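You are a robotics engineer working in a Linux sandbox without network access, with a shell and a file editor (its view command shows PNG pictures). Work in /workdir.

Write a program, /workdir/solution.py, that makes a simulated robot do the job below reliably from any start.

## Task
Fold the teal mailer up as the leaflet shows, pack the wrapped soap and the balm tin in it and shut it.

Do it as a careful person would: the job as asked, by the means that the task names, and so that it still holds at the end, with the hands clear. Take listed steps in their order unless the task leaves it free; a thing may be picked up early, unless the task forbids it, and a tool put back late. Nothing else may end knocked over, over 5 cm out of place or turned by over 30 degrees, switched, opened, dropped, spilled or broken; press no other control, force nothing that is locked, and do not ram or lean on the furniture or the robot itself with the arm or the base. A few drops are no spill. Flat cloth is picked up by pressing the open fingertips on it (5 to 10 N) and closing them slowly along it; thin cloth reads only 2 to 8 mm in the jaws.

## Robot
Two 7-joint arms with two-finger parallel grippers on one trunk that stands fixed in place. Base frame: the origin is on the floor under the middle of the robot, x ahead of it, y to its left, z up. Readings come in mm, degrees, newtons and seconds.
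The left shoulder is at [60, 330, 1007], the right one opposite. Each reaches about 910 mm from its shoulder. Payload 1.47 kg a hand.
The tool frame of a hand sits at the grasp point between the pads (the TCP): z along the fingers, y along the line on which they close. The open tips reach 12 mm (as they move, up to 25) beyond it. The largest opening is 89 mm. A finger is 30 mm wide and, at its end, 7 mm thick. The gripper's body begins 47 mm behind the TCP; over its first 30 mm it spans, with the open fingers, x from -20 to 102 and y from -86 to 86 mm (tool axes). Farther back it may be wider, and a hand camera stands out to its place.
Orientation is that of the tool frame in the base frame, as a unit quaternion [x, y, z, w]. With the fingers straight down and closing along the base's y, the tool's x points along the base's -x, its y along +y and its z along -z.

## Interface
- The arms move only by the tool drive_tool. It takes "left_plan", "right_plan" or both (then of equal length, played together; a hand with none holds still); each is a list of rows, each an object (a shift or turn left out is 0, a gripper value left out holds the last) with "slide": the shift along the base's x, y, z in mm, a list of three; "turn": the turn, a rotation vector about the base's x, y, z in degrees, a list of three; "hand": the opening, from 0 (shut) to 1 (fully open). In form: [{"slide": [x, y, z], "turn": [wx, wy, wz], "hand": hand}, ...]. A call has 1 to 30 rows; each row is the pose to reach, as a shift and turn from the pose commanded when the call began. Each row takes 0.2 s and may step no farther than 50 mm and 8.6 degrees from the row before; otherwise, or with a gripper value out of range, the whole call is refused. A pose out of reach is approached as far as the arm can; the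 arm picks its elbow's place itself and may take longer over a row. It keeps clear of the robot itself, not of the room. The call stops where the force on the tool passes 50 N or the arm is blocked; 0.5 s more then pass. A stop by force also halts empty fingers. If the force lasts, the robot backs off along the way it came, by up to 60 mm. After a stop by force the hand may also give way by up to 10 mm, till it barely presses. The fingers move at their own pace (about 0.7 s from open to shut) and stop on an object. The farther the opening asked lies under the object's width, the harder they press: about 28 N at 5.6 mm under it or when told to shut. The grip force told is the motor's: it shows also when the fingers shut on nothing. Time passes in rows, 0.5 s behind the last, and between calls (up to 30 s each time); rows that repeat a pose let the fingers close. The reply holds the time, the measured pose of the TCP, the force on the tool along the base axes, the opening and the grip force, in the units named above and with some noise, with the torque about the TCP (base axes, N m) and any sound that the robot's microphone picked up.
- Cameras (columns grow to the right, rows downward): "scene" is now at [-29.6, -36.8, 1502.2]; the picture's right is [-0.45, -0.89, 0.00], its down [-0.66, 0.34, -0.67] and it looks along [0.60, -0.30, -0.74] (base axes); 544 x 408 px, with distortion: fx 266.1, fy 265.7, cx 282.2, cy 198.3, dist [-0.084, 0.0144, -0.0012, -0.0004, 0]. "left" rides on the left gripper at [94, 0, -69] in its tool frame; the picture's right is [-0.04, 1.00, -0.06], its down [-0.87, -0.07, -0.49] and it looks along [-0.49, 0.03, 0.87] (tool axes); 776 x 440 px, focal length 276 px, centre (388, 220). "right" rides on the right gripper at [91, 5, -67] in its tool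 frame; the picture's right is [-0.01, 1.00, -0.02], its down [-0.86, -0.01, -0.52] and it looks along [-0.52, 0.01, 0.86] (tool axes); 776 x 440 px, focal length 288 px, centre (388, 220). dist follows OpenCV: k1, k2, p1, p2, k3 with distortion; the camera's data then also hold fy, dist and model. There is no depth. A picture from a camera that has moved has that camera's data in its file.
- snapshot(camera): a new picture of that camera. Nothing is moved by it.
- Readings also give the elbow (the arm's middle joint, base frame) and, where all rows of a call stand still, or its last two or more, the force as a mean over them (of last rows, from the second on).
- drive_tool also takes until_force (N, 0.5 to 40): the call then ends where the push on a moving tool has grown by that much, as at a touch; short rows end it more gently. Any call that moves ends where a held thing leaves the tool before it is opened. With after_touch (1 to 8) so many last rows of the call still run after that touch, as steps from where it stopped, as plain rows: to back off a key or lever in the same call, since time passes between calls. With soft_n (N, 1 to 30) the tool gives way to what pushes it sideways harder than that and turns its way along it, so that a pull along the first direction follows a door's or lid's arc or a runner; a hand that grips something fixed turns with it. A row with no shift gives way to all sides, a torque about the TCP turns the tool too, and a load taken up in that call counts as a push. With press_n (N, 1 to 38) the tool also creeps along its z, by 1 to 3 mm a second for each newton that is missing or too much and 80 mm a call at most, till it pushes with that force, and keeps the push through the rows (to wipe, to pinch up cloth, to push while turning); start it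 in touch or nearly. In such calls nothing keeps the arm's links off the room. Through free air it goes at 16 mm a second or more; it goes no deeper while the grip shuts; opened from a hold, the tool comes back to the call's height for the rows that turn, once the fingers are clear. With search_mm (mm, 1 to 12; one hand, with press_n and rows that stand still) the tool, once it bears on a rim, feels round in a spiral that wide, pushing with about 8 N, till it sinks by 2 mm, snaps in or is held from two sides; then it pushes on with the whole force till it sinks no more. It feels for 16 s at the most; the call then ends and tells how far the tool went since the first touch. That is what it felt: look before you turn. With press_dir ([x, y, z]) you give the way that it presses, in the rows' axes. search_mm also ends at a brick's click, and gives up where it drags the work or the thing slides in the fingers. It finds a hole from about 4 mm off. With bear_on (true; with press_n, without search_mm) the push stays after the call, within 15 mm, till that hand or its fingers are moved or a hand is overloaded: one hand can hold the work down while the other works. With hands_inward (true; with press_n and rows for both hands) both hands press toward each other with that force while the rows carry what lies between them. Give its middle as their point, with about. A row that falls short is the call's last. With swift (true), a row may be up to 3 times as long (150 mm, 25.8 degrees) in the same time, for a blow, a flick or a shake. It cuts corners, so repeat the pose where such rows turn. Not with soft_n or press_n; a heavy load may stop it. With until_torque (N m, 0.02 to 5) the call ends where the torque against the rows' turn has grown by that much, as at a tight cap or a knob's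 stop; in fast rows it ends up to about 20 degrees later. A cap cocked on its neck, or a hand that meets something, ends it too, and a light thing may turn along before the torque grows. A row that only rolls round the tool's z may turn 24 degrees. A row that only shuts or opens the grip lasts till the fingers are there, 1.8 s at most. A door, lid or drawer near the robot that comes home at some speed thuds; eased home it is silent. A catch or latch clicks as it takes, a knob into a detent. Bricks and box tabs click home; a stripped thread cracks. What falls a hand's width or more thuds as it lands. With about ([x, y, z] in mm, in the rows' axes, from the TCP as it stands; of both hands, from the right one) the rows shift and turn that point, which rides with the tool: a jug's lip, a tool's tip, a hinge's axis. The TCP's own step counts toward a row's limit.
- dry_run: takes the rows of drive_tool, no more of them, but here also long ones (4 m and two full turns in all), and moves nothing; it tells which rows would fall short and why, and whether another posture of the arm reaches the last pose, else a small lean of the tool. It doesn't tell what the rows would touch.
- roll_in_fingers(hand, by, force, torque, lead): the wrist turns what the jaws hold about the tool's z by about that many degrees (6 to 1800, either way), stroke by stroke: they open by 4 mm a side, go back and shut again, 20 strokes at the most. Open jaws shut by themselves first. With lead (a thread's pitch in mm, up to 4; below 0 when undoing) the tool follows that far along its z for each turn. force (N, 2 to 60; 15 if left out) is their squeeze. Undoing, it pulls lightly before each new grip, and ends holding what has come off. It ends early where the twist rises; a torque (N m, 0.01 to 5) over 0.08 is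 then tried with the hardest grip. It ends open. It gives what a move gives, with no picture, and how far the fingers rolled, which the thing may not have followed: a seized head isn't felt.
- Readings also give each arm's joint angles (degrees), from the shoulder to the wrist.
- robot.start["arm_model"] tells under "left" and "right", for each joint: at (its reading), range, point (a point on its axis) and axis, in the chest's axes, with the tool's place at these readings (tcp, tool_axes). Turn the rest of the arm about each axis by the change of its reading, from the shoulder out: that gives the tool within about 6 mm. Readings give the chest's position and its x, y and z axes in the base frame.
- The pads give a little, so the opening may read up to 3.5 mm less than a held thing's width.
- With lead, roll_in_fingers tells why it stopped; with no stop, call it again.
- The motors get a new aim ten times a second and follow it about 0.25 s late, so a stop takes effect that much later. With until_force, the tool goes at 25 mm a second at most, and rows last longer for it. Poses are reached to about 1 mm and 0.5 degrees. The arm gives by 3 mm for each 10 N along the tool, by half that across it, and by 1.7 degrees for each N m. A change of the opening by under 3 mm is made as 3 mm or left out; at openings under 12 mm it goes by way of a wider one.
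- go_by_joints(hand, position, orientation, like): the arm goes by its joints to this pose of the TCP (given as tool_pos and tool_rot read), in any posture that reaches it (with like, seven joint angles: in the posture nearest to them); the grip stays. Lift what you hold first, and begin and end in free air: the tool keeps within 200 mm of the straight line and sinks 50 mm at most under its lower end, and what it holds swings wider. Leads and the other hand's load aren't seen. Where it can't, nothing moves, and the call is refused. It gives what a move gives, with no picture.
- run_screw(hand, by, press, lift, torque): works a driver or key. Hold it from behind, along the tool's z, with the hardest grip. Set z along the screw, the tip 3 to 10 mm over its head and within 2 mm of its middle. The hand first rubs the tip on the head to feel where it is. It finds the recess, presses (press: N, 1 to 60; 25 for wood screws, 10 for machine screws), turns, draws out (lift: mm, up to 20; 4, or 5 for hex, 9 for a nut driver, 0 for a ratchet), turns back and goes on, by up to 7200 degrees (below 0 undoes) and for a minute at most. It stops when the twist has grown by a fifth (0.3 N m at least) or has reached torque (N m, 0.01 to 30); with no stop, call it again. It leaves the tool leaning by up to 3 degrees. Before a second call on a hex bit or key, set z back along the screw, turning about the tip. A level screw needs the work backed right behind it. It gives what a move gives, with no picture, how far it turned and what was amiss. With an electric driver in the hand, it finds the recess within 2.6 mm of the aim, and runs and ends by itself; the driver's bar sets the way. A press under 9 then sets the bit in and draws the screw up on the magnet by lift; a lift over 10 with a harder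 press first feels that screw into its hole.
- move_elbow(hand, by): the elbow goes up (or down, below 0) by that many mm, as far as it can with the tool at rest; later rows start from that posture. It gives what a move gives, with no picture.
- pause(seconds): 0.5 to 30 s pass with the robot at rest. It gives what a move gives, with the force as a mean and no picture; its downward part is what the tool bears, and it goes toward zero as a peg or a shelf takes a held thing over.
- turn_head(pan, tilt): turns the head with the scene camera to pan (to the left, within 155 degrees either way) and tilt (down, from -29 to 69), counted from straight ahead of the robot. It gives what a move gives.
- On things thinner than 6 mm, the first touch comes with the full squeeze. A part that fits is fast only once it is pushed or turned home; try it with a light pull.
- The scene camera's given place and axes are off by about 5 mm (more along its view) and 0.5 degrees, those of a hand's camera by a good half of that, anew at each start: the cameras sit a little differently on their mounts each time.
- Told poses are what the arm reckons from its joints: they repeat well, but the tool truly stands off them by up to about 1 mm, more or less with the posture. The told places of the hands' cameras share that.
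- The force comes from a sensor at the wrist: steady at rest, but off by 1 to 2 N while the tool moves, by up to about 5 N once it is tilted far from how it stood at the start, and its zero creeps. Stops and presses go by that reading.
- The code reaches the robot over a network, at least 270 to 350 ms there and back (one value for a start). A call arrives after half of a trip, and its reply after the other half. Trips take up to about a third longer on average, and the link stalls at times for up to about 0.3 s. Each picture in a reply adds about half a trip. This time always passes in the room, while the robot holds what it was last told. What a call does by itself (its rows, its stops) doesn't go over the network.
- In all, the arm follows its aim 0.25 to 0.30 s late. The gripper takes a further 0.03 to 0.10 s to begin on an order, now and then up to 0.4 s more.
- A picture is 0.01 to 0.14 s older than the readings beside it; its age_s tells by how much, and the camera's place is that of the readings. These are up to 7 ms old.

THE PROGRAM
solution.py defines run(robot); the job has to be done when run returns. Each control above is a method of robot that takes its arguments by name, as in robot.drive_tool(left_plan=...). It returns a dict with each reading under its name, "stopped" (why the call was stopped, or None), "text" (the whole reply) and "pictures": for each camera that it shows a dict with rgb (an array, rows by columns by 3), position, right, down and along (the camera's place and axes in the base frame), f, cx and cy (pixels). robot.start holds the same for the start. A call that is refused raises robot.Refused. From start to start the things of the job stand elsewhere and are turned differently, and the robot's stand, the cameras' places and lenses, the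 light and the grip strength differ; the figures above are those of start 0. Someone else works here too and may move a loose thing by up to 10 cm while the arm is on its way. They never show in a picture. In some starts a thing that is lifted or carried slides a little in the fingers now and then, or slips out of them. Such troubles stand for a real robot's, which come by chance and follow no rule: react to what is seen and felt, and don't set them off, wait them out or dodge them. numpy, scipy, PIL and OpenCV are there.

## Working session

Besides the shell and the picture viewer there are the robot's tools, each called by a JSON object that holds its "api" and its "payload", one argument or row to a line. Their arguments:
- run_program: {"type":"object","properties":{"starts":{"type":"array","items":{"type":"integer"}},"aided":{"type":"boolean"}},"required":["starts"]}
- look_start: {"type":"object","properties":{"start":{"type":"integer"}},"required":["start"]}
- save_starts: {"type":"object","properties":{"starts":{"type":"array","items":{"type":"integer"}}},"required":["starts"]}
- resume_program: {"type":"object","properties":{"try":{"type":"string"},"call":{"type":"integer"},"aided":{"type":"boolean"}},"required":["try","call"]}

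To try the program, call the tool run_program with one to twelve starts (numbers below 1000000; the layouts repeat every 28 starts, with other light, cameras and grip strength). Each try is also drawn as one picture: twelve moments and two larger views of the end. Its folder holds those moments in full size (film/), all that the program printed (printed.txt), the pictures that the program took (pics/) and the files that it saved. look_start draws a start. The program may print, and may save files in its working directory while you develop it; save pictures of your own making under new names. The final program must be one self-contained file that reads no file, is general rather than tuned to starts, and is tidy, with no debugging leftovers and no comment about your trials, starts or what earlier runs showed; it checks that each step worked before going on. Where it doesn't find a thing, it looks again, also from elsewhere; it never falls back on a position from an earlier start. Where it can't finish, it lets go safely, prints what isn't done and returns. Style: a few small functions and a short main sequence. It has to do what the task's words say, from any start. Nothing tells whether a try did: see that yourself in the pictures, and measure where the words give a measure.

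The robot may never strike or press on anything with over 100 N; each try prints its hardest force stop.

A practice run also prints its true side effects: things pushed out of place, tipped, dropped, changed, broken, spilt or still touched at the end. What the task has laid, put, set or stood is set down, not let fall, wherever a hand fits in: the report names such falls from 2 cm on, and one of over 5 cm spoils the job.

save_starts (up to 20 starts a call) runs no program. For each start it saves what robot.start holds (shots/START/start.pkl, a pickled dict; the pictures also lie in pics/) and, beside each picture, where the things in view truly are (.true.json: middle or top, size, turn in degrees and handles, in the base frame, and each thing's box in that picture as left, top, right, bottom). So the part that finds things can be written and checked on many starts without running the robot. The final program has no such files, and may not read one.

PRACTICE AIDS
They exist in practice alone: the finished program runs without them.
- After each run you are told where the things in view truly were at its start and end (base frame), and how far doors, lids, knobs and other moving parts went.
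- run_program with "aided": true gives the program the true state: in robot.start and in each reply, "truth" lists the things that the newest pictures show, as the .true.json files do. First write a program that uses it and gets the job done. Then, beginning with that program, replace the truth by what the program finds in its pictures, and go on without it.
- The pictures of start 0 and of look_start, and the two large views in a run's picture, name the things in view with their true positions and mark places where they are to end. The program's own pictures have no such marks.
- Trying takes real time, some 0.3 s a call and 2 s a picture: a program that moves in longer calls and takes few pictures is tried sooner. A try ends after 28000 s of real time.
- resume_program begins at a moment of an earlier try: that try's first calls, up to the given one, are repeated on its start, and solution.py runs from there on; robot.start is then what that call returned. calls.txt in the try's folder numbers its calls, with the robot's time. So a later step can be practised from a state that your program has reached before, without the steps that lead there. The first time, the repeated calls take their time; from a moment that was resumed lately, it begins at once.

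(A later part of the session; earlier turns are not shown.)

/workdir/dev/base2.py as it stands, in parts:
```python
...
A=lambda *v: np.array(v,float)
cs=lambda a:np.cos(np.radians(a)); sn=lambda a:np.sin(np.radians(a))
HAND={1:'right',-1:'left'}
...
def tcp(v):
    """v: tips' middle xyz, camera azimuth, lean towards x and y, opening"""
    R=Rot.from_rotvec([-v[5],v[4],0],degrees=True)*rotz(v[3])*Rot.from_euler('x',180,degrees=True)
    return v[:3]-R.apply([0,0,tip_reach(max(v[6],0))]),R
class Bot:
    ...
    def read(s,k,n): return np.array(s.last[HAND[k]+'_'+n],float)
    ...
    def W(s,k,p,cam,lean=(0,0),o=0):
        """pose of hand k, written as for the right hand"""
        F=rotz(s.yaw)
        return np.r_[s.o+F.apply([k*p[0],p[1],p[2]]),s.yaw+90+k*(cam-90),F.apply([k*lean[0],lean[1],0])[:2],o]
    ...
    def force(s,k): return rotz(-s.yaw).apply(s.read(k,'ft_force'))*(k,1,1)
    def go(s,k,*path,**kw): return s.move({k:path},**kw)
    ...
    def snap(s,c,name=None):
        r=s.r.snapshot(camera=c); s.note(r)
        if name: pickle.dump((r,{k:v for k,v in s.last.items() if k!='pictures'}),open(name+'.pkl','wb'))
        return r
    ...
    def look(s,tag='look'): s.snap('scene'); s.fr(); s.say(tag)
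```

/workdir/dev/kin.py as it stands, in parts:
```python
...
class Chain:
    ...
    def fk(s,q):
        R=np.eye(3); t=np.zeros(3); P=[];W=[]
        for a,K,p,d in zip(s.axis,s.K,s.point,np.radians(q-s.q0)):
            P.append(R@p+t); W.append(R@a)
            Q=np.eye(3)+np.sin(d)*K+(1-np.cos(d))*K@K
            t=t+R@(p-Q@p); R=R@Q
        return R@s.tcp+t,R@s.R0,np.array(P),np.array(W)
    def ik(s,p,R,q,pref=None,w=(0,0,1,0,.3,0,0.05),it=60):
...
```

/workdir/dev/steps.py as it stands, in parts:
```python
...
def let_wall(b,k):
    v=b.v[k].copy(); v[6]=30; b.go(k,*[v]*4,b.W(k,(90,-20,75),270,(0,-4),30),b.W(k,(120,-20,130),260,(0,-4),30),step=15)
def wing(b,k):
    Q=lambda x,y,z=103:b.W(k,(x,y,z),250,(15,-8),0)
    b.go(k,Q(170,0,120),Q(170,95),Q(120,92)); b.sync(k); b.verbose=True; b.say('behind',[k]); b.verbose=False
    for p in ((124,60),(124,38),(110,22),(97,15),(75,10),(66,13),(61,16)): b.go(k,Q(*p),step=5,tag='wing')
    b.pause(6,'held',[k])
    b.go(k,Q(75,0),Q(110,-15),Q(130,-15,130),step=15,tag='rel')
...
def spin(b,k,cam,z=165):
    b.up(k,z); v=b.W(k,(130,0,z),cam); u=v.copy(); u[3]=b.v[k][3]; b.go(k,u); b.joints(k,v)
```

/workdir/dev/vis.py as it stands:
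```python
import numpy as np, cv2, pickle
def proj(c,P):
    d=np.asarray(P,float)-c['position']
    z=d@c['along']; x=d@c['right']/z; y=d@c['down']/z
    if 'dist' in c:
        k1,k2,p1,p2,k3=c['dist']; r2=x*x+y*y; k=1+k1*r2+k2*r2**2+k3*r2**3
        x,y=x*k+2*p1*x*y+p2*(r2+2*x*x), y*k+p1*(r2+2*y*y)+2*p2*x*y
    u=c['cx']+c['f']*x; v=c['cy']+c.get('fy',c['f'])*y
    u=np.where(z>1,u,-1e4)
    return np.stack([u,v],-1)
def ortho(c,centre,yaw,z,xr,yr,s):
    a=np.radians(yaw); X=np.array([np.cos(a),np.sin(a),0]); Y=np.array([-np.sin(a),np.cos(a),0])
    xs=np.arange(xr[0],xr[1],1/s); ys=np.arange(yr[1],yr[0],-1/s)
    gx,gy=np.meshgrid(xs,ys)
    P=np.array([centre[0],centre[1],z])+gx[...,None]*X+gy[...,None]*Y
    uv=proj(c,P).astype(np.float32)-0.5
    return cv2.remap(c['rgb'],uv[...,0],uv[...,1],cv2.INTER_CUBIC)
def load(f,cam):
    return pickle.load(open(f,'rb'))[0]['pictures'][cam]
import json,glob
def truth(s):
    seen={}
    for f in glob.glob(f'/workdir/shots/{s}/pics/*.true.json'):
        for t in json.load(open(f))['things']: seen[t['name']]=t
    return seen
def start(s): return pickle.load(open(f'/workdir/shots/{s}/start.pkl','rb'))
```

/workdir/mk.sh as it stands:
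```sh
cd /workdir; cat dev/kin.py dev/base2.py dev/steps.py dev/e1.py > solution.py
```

```bash
cd /workdir && python3 - <<'E'
s=open('/workdir/dev/steps.py').read()
s+="""def hold_front(b,k):
    Q=lambda z,o=0:b.W(k,(55+(z-32)*.1,-56.5,z),0,(15,0),o)
    b.go(k,*[Q(80,30)]*3,Q(32,30),step=12); b.go(k,*[Q(32,0)]*4,tag='gripped')
def let_front(b,k):
    v=b.v[k].copy(); v[6]=30; b.go(k,*[v]*4,b.W(k,(62,-58,75),0,(15,0),30),b.W(k,(150,-58,110),0,(5,0),30),step=15)
"""
s=s.replace("v=b.W(k,(130,0,z),cam)","v=b.W(k,(150,0,z),cam)")
open('/workdir/dev/steps.py','w').write(s)
E
cat > dev/e1.py <<'E'
def run(robot):
    b=Bot(robot); b.look(); b.v[-1][6]=0; b.snap('right'); b.snap('left')
    spin(b,1,0); hold_front(b,1); let_wall(b,-1); b.look()
    wing(b,-1); b.look()
    k=-1; Q=lambda a,s=130,x=20:b.W(k,(x,56.5+15-s*sn(a)+1.5*cs(a),60+s*cs(a)+1.5*sn(a)),260,(20,0),0)
    b.go(k,b.W(k,(130,-15,240),260,(15,0)),b.W(k,(20,85,240),260,(20,0)),Q(-4,150)); b.snap('scene'); b.snap('left'); b.snap('right')
    for a in range(8,41,4):
        r=b.go(k,Q(a,150),step=3,tag=f'lid {a}')
        if np.linalg.norm(b.force(k))>9: break
    b.snap('left'); b.snap('right'); b.look()
E
sh mk.sh
```

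```text
(no output)
```

{"api": "resume_program", "payload": {
  "try": "049_start16",
  "call": 288,
  "aided": true
}}

```text
start 16: the program ran to its end; ended at 662 s after 22 calls; force stops 0; side effects: gift box front is still touched; picture: runs/051_start16/film.png
truly, at the start (base frame, mm): teal mailer middle [493.0, -183.0, 734.0], turned -96.0 degrees; wrapped soap middle [441.0, -495.0, 742.0], turned 11.0 degrees; teal mailer inside top [497.0, -184.0, 736.0], turned -96.0 degrees; balm tin middle [528.0, -449.0, 742.0], turned -9.0 degrees; teal mailer left front ear middle [422.0, -60.0, 734.0], turned to -0.0 degrees (shut 90.0, open 0.0); teal mailer left outer wall middle [507.0, -61.0, 734.0], turned to -0.0 degrees (shut 90.0, open 0.0); teal mailer left wall top middle [510.0, -28.0, 734.0], turned to 0.0 degrees (shut 90.0, open 0.0); teal mailer left inner wall middle [514.0, 4.0, 734.0], turned to 0.0 degrees (shut 90.0, open 0.0); teal mailer front wall middle [408.0, -174.0, 734.0], turned to 0.0 degrees (shut 90.0, open 0.0); teal mailer left back ear middle [590.0, -78.0, 734.0], turned to 0.0 degrees (shut 90.0, open 0.0); teal mailer back wall middle [579.0, -193.0, 734.0], turned to -0.0 degrees (shut 90.0, open 0.0); scrap tin middle [518.0, 116.0, 746.0], turned -140.0 degrees; teal mailer right inner wall middle [473.0, -370.0, 734.0], turned to 0.0 degrees (shut 90.0, open 0.0); teal mailer right front ear middle [396.0, -288.0, 734.0], turned to -0.0 degrees (shut 90.0, open 0.0); teal mailer left lid wing middle [675.0, -99.0, 734.0], turned to 0.0 degrees (shut 90.0, open 0.0); teal mailer right outer wall middle [480.0, -305.0, 734.0], turned to -0.0 degrees (shut 90.0, open 0.0)
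truly, at the end (base frame, mm): teal mailer middle [479.0, -189.0, 734.0], turned -112.0 degrees; wrapped soap middle [441.0, -495.0, 742.0], turned 11.0 degrees; teal mailer inside top [482.0, -190.0, 736.0], turned -112.0 degrees; teal mailer right wall top middle [445.0, -272.0, 793.0], turned to 89.4 degrees (shut 90.0, open 0.0); teal mailer front wall middle [426.0, -167.0, 764.0], turned to 90.0 degrees (shut 90.0, open 0.0); teal mailer right inner wall middle [446.0, -269.0, 764.0], turned to 89.9 degrees (shut 90.0, open 0.0); teal mailer right outer wall middle [444.0, -275.0, 764.0], turned to 89.5 degrees (shut 90.0, open 0.0); teal mailer tuck flap middle [522.0, -206.0, 929.0], turned to 0.5 degrees (shut 90.0, open 0.0); teal mailer right lid wing middle [475.0, -280.0, 847.0], turned to 79.1 degrees (shut 90.0, open 0.0); teal mailer back wall middle [531.0, -210.0, 764.0], turned to 90.2 degrees (shut 90.0, open 0.0); teal mailer lid middle [527.0, -208.0, 848.0], turned to 3.8 degrees (shut 90.0, open 0.0); teal mailer left front ear middle [483.0, -93.0, 763.0], turned to 89.5 degrees (shut 90.0, open 0.0); teal mailer left inner wall middle [511.0, -108.0, 764.0], turned to 88.0 degrees (shut 90.0, open 0.0); teal mailer left lid wing middle [540.0, -120.0, 847.0], turned to 79.4 degrees (shut 90.0, open 0.0); teal mailer left wall top middle [512.0, -105.0, 793.0], turned to 91.3 degrees (shut 90.0, open 0.0); teal mailer left outer wall middle [514.0, -102.0, 764.0], turned to 89.5 degrees (shut 90.0, open 0.0)
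truly, parts that move: teal mailer left front ear turns from 90 (shut) to 0 (open) degrees: -0 at the start, -0 to 89.5 on the way, 89.5 at the end; teal mailer left outer wall turns from 90 (shut) to 0 (open) degrees: -0 at the start, -0 to 89.7 on the way, 89.5 at the end; teal mailer left wall top turns from 90 (shut) to 0 (open) degrees: 0 at the start, 0 to 92.5 on the way, 91.3 at the end; teal mailer left inner wall turns from 90 (shut) to 0 (open) degrees: 0 at the start, 0 to 88 on the way, 88 at the end; teal mailer front wall turns from 90 (shut) to 0 (open) degrees: 0 at the start, 0 to 90.7 on the way, 90 at the end; teal mailer left back ear turns from 90 (shut) to 0 (open) degrees: 0 at the start, 0 to 0 on the way, 0 at the end; teal mailer back wall turns from 90 (shut) to 0 (open) degrees: -0 at the start, -0 to 90.6 on the way, 90.2 at the end; teal mailer right inner wall turns from 90 (shut) to 0 (open) degrees: 0 at the start, 0 to 89.9 on the way, 89.9 at the end
612.2 look bw=91 fw=90 lfe=90 liw=88 low=90 lwt=92 l=4 rfe=90 rlw=79 row=90 rwt=89 M[479,-188,734] -112 t0
joints 1 [-1.0, -18.0, 2.0, 143.0, 1.0, 55.0, 112.0] 0.0 [-4.0, -18.0, 4.0, 143.0, 2.0, 55.0, 111.0] None
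629.7 gripped r[54.7,-56.6,31.8] F[0.5,0.9,-0.3] o3 bw=91 fw=90 lfe=90 liw=88 low=90 lwt=92 rfe=90 riw=90 rlw=79 row=90 rwt=89 M[479,-188,735] -112 t0
633.7 look bw=91 fw=90 lfe=90 liw=88 low=90 lwt=91 rfe=90 riw=90 rlw=79 row=90 rwt=89 M[479,-188,735] -112 t0
637.1 behind l[120.1,91.8,102.5] F[-0.3,0.2,0.7] o0 q[32,44,4,76,13,50,-155] bw=91 fw=90 liw=88 low=90 lwt=91 l=4 rfe=90 riw=90 rlw=79 row=90 rwt=89 M[478,-188,734] -112 t0
639.4 wing l[123.9,59.7,103.7] F[-0.5,1.5,0.0] o0 bw=91 fw=90 liw=88 llw=7 low=90 lwt=91 l=6 rfe=90 riw=90 rlw=79 row=90 rwt=89 M[478,-187,735] -111 t1
641.2 wing l[124.8,39.5,103.5] F[-0.2,3.5,0.3] o0 fw=91 lfe=90 liw=88 llw=26 low=90 lwt=91 l=7 rfe=90 riw=90 rlw=79 row=90 rwt=89 M[477,-186,735] -110 t1
643.0 wing l[110.7,22.1,102.8] F[0.8,2.0,0.8] o0 fw=91 lfe=90 liw=88 llw=65 low=90 lwt=91 l=7 rfe=90 riw=90 rlw=79 row=90 rwt=89 M[478,-188,735] -111 t1
644.5 wing l[97.5,14.9,103.0] F[1.5,1.8,0.5] o0 fw=91 lfe=90 liw=88 llw=84 low=90 lwt=91 l=7 rfe=90 riw=90 rlw=79 row=90 rwt=89 M[479,-188,735] -112 t1
646.3 wing l[75.5,10.2,103.2] F[2.2,0.7,0.2] o0 fw=91 lfe=90 liw=88 llw=116 low=90 lwt=91 l=6 rfe=90 riw=90 rlw=79 row=90 rwt=89 M[479,-189,735] -112 t1
647.6 wing l[66.4,12.9,103.5] F[1.6,-0.0,0.3] o0 fw=90 lfe=90 liw=88 llw=128 low=90 lwt=91 l=4 rfe=90 riw=90 rlw=79 row=90 rwt=89 M[479,-189,735] -112 t0
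648.8 wing l[61.9,15.9,102.8] F[1.5,-0.3,0.7] o0 fw=90 lfe=90 liw=88 llw=135 low=90 lwt=91 l=4 rfe=90 riw=90 row=90 rwt=89 M[479,-189,735] -112 t0
655.7 held l[61.3,15.7,102.8] F[0.9,-0.0,0.5] o0 fw=90 lfe=90 liw=88 llw=135 low=90 lwt=91 l=4 rfe=90 riw=90 row=90 rwt=89 M[479,-189,734] -112 t0
658.1 rel l[130.0,-15.4,131.2] F[-0.3,0.3,0.3] o0 bw=90 fw=90 lfe=90 liw=88 llw=79 low=90 lwt=91 rfe=90 riw=90 rlw=79 row=90 rwt=89 M[479,-189,734] -112 t0
658.1 look bw=90 fw=90 lfe=90 liw=88 llw=79 low=90 lwt=91 rfe=90 riw=90 rlw=79 row=90 rwt=89 M[479,-188,734] -112 t0
   ! left hand out of reach, approached as far as the arm can: row 9 (row 9: the arm is stretched; short by 15.0 mm and 0.0 degrees)
661.4 EXIT l[30.8,75.2,239.3] F[-0.3,0.4,0.2] o0 q[37,62,9,21,10,91,-150] bw=90 fw=90 lfe=90 liw=88 lwt=91 l=4 rfe=90 riw=90 rlw=79 row=90 rwt=89 M[479,-189,734] -112 t0
```

```bash
cd /workdir && tail -2 runs/051_start16/calls.txt; cat > dev/e1.py <<'E'
def run(robot):
    b=Bot(robot); b.look(); b.v[1][6]=0
    k=-1; Q=lambda a,s=130,x=62:b.W(k,(x,56.5+15-s*sn(a)+1.5*cs(a),60+s*cs(a)+1.5*sn(a)),250,(25,0),0)
    b.go(k,b.W(k,(130,85,150),250,(25,0)),Q(-8,90)); b.snap('scene'); b.snap('left'); b.snap('right')
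    for a in range(8,45,4):
        r=b.go(k,Q(a,90),step=2,tag=f'lid {a}')
        if np.linalg.norm(b.force(k))>11: break
    b.snap('left'); b.snap('right'); b.look()
E
sh mk.sh
```

```text
309 658.4 s snapshot
310 661.4 s drive_tool
```

{"api": "resume_program", "payload": {
  "try": "051_start16",
  "call": 309,
  "aided": true
}}

```text
start 16: the program ran to its end; ended at 681 s after 17 calls; force stops 0; side effects: gift box front is still touched; gift box lid is still touched; gift box flap is still touched; picture: runs/052_start16/film.png
truly, at the start (base frame, mm): teal mailer middle [493.0, -183.0, 734.0], turned -96.0 degrees; wrapped soap middle [441.0, -495.0, 742.0], turned 11.0 degrees; teal mailer inside top [497.0, -184.0, 736.0], turned -96.0 degrees; balm tin middle [528.0, -449.0, 742.0], turned -9.0 degrees; teal mailer left front ear middle [422.0, -60.0, 734.0], turned to -0.0 degrees (shut 90.0, open 0.0); teal mailer left outer wall middle [507.0, -61.0, 734.0], turned to -0.0 degrees (shut 90.0, open 0.0); teal mailer left wall top middle [510.0, -28.0, 734.0], turned to 0.0 degrees (shut 90.0, open 0.0); teal mailer left inner wall middle [514.0, 4.0, 734.0], turned to 0.0 degrees (shut 90.0, open 0.0); teal mailer front wall middle [408.0, -174.0, 734.0], turned to 0.0 degrees (shut 90.0, open 0.0); teal mailer left back ear middle [590.0, -78.0, 734.0], turned to 0.0 degrees (shut 90.0, open 0.0); teal mailer back wall middle [579.0, -193.0, 734.0], turned to -0.0 degrees (shut 90.0, open 0.0); scrap tin middle [518.0, 116.0, 746.0], turned -140.0 degrees; teal mailer right inner wall middle [473.0, -370.0, 734.0], turned to 0.0 degrees (shut 90.0, open 0.0); teal mailer right front ear middle [396.0, -288.0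, 734.0], turned to -0.0 degrees (shut 90.0, open 0.0); teal mailer left lid wing middle [675.0, -99.0, 734.0], turned to 0.0 degrees (shut 90.0, open 0.0); teal mailer right outer wall middle [480.0, -305.0, 734.0], turned to -0.0 degrees (shut 90.0, open 0.0)
truly, at the end (base frame, mm): teal mailer middle [476.0, -185.0, 736.0], turned -110.0 degrees; wrapped soap middle [441.0, -495.0, 742.0], turned 11.0 degrees; teal mailer inside top [479.0, -186.0, 737.0], turned -110.0 degrees; teal mailer right wall top middle [444.0, -269.0, 794.0], turned to 94.9 degrees (shut 90.0, open 0.0); teal mailer left lid wing middle [512.0, -106.0, 834.0], turned to 78.5 degrees (shut 90.0, open 0.0); teal mailer front wall middle [422.0, -165.0, 764.0], turned to 91.1 degrees (shut 90.0, open 0.0); teal mailer right inner wall middle [446.0, -266.0, 765.0], turned to 84.4 degrees (shut 90.0, open 0.0); teal mailer right outer wall middle [443.0, -272.0, 765.0], turned to 89.5 degrees (shut 90.0, open 0.0); teal mailer tuck flap middle [464.0, -180.0, 915.0], turned to -2.2 degrees (shut 90.0, open 0.0); teal mailer lid middle [501.0, -194.0, 844.0], turned to 26.8 degrees (shut 90.0, open 0.0); teal mailer right lid wing middle [456.0, -283.0, 838.0], turned to 38.1 degrees (shut 90.0, open 0.0); teal mailer left wall top middle [505.0, -99.0, 795.0], turned to 93.2 degrees (shut 90.0, open 0.0); teal mailer back wall middle [527.0, -204.0, 767.0], turned to 91.3 degrees (shut 90.0, open 0.0); teal mailer left back ear middle [535.0, -110.0, 764.0], turned to 89.5 degrees (shut 90.0, open 0.0); teal mailer left inner wall middle [504.0, -103.0, 765.0], turned to 86.2 degrees (shut 90.0, open 0.0); teal mailer left outer wall middle [507.0, -97.0, 765.0], turned to 89.5 degrees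 (shut 90.0, open 0.0)
truly, parts that move: teal mailer left front ear turns from 90 (shut) to 0 (open) degrees: -0 at the start, -0 to 89.5 on the way, 89.5 at the end; teal mailer left outer wall turns from 90 (shut) to 0 (open) degrees: -0 at the start, -0 to 89.7 on the way, 89.5 at the end; teal mailer left wall top turns from 90 (shut) to 0 (open) degrees: 0 at the start, 0 to 93.2 on the way, 93.2 at the end; teal mailer left inner wall turns from 90 (shut) to 0 (open) degrees: 0 at the start, 0 to 88 on the way, 86.2 at the end; teal mailer front wall turns from 90 (shut) to 0 (open) degrees: 0 at the start, 0 to 91.1 on the way, 91.1 at the end; teal mailer left back ear turns from 90 (shut) to 0 (open) degrees: 0 at the start, 0 to 89.5 on the way, 89.5 at the end; teal mailer back wall turns from 90 (shut) to 0 (open) degrees: -0 at the start, -0 to 91.3 on the way, 91.3 at the end; teal mailer right inner wall turns from 90 (shut) to 0 (open) degrees: 0 at the start, 0 to 89.9 on the way, 84.4 at the end
658.4 look bw=90 fw=90 lfe=90 liw=88 llw=79 low=90 lwt=91 rfe=90 riw=90 rlw=79 row=90 rwt=89 M[479,-188,734] -112 t0
666.2 lid 8 l[61.9,60.9,148.4] F[-0.3,0.8,0.7] o0 bw=90 fw=90 lbe=90 liw=88 llw=79 lwt=91 l=8 rbe=90 riw=90 rlw=79 row=90 rwt=89 M[479,-188,734] -112 t0
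667.8 lid 12 l[62.8,55.3,148.2] F[0.3,3.1,1.0] o0 bw=91 fw=90 lbe=90 liw=88 llw=79 lwt=91 l=8 rbe=90 riw=90 rlw=79 row=90 rwt=89 M[477,-187,735] -111 t0
669.4 lid 16 l[64.2,50.5,148.4] F[1.2,5.4,3.2] o0 bw=91 fw=90 lbe=90 liw=88 llw=79 lwt=91 l=8 rbe=90 riw=90 rlw=78 row=90 rwt=89 M[476,-186,735] -110 t1
671.1 lid 20 l[65.7,46.7,148.5] F[1.8,7.7,3.9] o0 bw=91 fw=90 lbe=90 liw=88 llw=79 lwt=91 l=9 rbe=90 riw=90 rlw=77 row=90 rwt=89 M[475,-184,735] -109 t1
672.7 lid 24 l[67.0,42.4,148.7] F[3.8,8.6,5.4] o0 bw=91 fw=90 lbe=90 liw=88 llw=79 lwt=91 l=9 rbe=90 riw=90 rlw=75 row=90 rwt=89 M[474,-183,735] -108 t1
674.3 lid 28 l[62.5,31.6,141.2] F[0.6,3.6,2.2] o0 bw=91 fw=91 lbe=90 liw=88 llw=79 lwt=91 l=22 rbe=90 riw=90 rlw=49 row=90 rwt=89 M[476,-186,735] -111 t1
676.0 lid 32 l[62.5,28.8,141.1] F[0.4,5.6,5.0] o0 bw=91 fw=91 lbe=90 liw=88 llw=79 lwt=91 l=22 rbe=90 riw=89 rlw=47 row=89 rwt=90 M[477,-186,736] -110 t1
677.6 lid 36 l[63.5,24.7,140.2] F[-0.3,7.7,6.3] o0 bw=91 fw=91 lbe=90 liw=88 llw=79 lwt=91 l=24 rbe=90 riw=87 rlw=44 row=89 rwt=92 M[476,-185,736] -110 t2
679.2 lid 40 l[63.2,21.1,138.3] F[-0.1,9.1,8.6] o0 bw=91 fw=91 lbe=90 liw=87 llw=79 lwt=92 l=26 rbe=90 riw=84 rlw=39 row=90 rwt=95 M[476,-185,736] -110 t2
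679.2 look bw=91 fw=91 lbe=90 liw=86 llw=79 low=90 lwt=93 l=27 riw=84 rlw=38 row=90 rwt=95 tf=-2 M[476,-185,736] -110 t1
```

```bash
cd /workdir
cat > /tmp/k1.py <<'E'
import sys; sys.path.insert(0,'/workdir/dev')
from vis import *
exec(open('/workdir/dev/kin.py').read()); exec(open('/workdir/dev/base2.py').read())
st=start(16); ch={k:Chain(st,h) for k,h in HAND.items()}
print(ch[1].lim.tolist())
class F: pass
def sim(k,o,yaw,poses):
    f=F(); f.o=A(*o,740); f.yaw=yaw
    vs=[Bot.W(f,k,*p) for p in poses]; v=vs[0]
    p,R=tcp(v); az=np.degrees(np.arctan2(p[1]+330*k,p[0]-60))
    q,e=ch[k].ik(p,R,[k*az,10,0,110,0,60,-k*(v[3]-az)]); out=[]
    for a,c in zip([vs[0]]+vs,vs):
        for t in np.linspace(0,1,8): q,e=ch[k].ik(*tcp(a+(c-a)*t),q,w=np.zeros(7),it=6)
        P=ch[k].fk(q)[2]
        out.append(f'{q.round().astype(int).tolist()} e{e:.0f} el{P[3].round().astype(int).tolist()} wr{P[5].round().astype(int).tolist()}')
    return out
if __name__=='__main__':
  for o,yaw in (((480,-189),-112),((530,-120),-105),((540,-200),-110),((560,0),-90)):
    for k in (1,-1):
        r=sim(k,o,yaw,[((82,56.5-66*sn(a)-33*cs(a),60+66*cs(a)-33*sn(a)),270,(0,-a),0) for a in (4,25,35,45)])
        print(o,yaw,k); print('\n'.join('   '+x for x in r))
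E
python3 /tmp/k1.py
```

```text
[[-175.0, 175.0], [-116.0, 118.0], [-175.0, 175.0], [-3.0, 181.0], [-175.0, 175.0], [-95.0, 178.0], [-175.0, 175.0]]
(480, -189) -112 1
   [10, -7, -1, 140, -3, 44, -147] e0 el[74, -328, 1304] wr[375, -280, 1130]
   [1, -17, 12, 159, -33, 20, -115] e0 el[22, -320, 1302] wr[289, -274, 1078]
   [-17, -19, 30, 163, -63, 11, -84] e0 el[16, -288, 1298] wr[275, -276, 1062]
   [-28, -20, 47, 161, -98, 15, -42] e0 el[21, -266, 1295] wr[277, -251, 1055]
(480, -189) -112 -1
   [43, 36, 2, 80, -3, 60, -156] e0 el[217, 183, 1213] wr[458, -58, 1129]
   [52, 23, -7, 112, -20, 23, -138] e0 el[164, 205, 1256] wr[375, -3, 1068]
   [67, 23, -24, 120, -40, 8, -116] e0 el[141, 190, 1257] wr[359, 22, 1038]
   [99, 40, -61, 124, -54, -12, -88] e0 el[74, 118, 1216] wr[351, 33, 1017]
(530, -120) -105 1
   [15, 6, 1, 125, -3, 46, -147] e0 el[138, -308, 1293] wr[437, -223, 1129]
   [17, -3, 2, 145, -40, 21, -111] e0 el[97, -317, 1302] wr[354, -231, 1080]
   [15, -2, 4, 147, -75, 19, -77] e0 el[98, -316, 1302] wr[345, -232, 1067]
   [17, -1, 7, 149, -102, 27, -47] e0 el[105, -310, 1301] wr[331, -209, 1051]
(530, -120) -105 -1
   [35, 33, 2, 86, -3, 58, -156] e0 el[224, 212, 1226] wr[492, 7, 1129]
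   [45, 20, -7, 116, -21, 22, -138] e0 el[171, 228, 1264] wr[403, 52, 1068]
   [61, 21, -25, 124, -45, 7, -112] e0 el[152, 210, 1263] wr[388, 76, 1041]
   [96, 43, -68, 125, -63, -17, -77] e0 el[85, 113, 1209] wr[384, 81, 1027]
(540, -200) -110 1
   [6, 4, 0, 128, -3, 45, -152] e0 el[130, -322, 1296] wr[437, -288, 1129]
   [4, -5, 4, 148, -38, 18, -118] e0 el[84, -325, 1304] wr[350, -289, 1077]
   [-2, -5, 9, 150, -79, 15, -78] e0 el[87, -323, 1303] wr[344, -295, 1066]
   [0, -3, 12, 151, -110, 23, -45] e0 el[94, -319, 1303] wr[337, -270, 1053]
(540, -200) -110 -1
   [41, 49, 2, 59, -3, 68, -157] e0 el[253, 163, 1160] wr[513, -71, 1129]
   [49, 31, -6, 100, -16, 27, -143] e0 el[193, 186, 1231] wr[423, -22, 1066]
   [61, 30, -20, 110, -28, 10, -127] e0 el[169, 172, 1235] wr[399, 3, 1031]
   [84, 40, -47, 116, -36, -7, -108] e0 el[122, 120, 1209] wr[384, 21, 998]
(560, 0) -90 1
   [24, 22, 2, 103, -3, 52, -152] e0 el[202, -264, 1260] wr[493, -118, 1129]
   [35, 12, -7, 128, -30, 21, -125] e0 el[154, -272, 1283] wr[404, -144, 1073]
   [45, 12, -19, 132, -66, 13, -91] e0 el[149, -265, 1283] wr[395, -158, 1057]
   [52, 14, -23, 131, -104, 17, -51] e0 el[149, -251, 1280] wr[389, -141, 1049]
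(560, 0) -90 -1
   [24, 22, 2, 103, -3, 52, -152] e0 el[202, 264, 1260] wr[493, 118, 1129]
   [35, 12, -7, 128, -30, 21, -125] e0 el[154, 272, 1283] wr[404, 144, 1073]
   [45, 12, -19, 132, -66, 13, -91] e0 el[149, 265, 1283] wr[395, 158, 1057]
   [52, 14, -23, 131, -104, 17, -51] e0 el[149, 251, 1280] wr[389, 141, 1049]
```

```bash
cd /workdir && ls && cat mk.sh && wc -l dev/*.py
```

```text
dev
mk.sh
pics
runs
shots
solution.py
start0
cd /workdir; cat dev/kin.py dev/base2.py dev/steps.py dev/e1.py > solution.py
   25 dev/base0.py
   87 dev/base1.py
  106 dev/base2.py
   36 dev/coll.py
    8 dev/e1.py
   10 dev/e_roll.py
   28 dev/kin.py
   37 dev/model.py
  101 dev/steps.py
   26 dev/vis.py
  464 total
```

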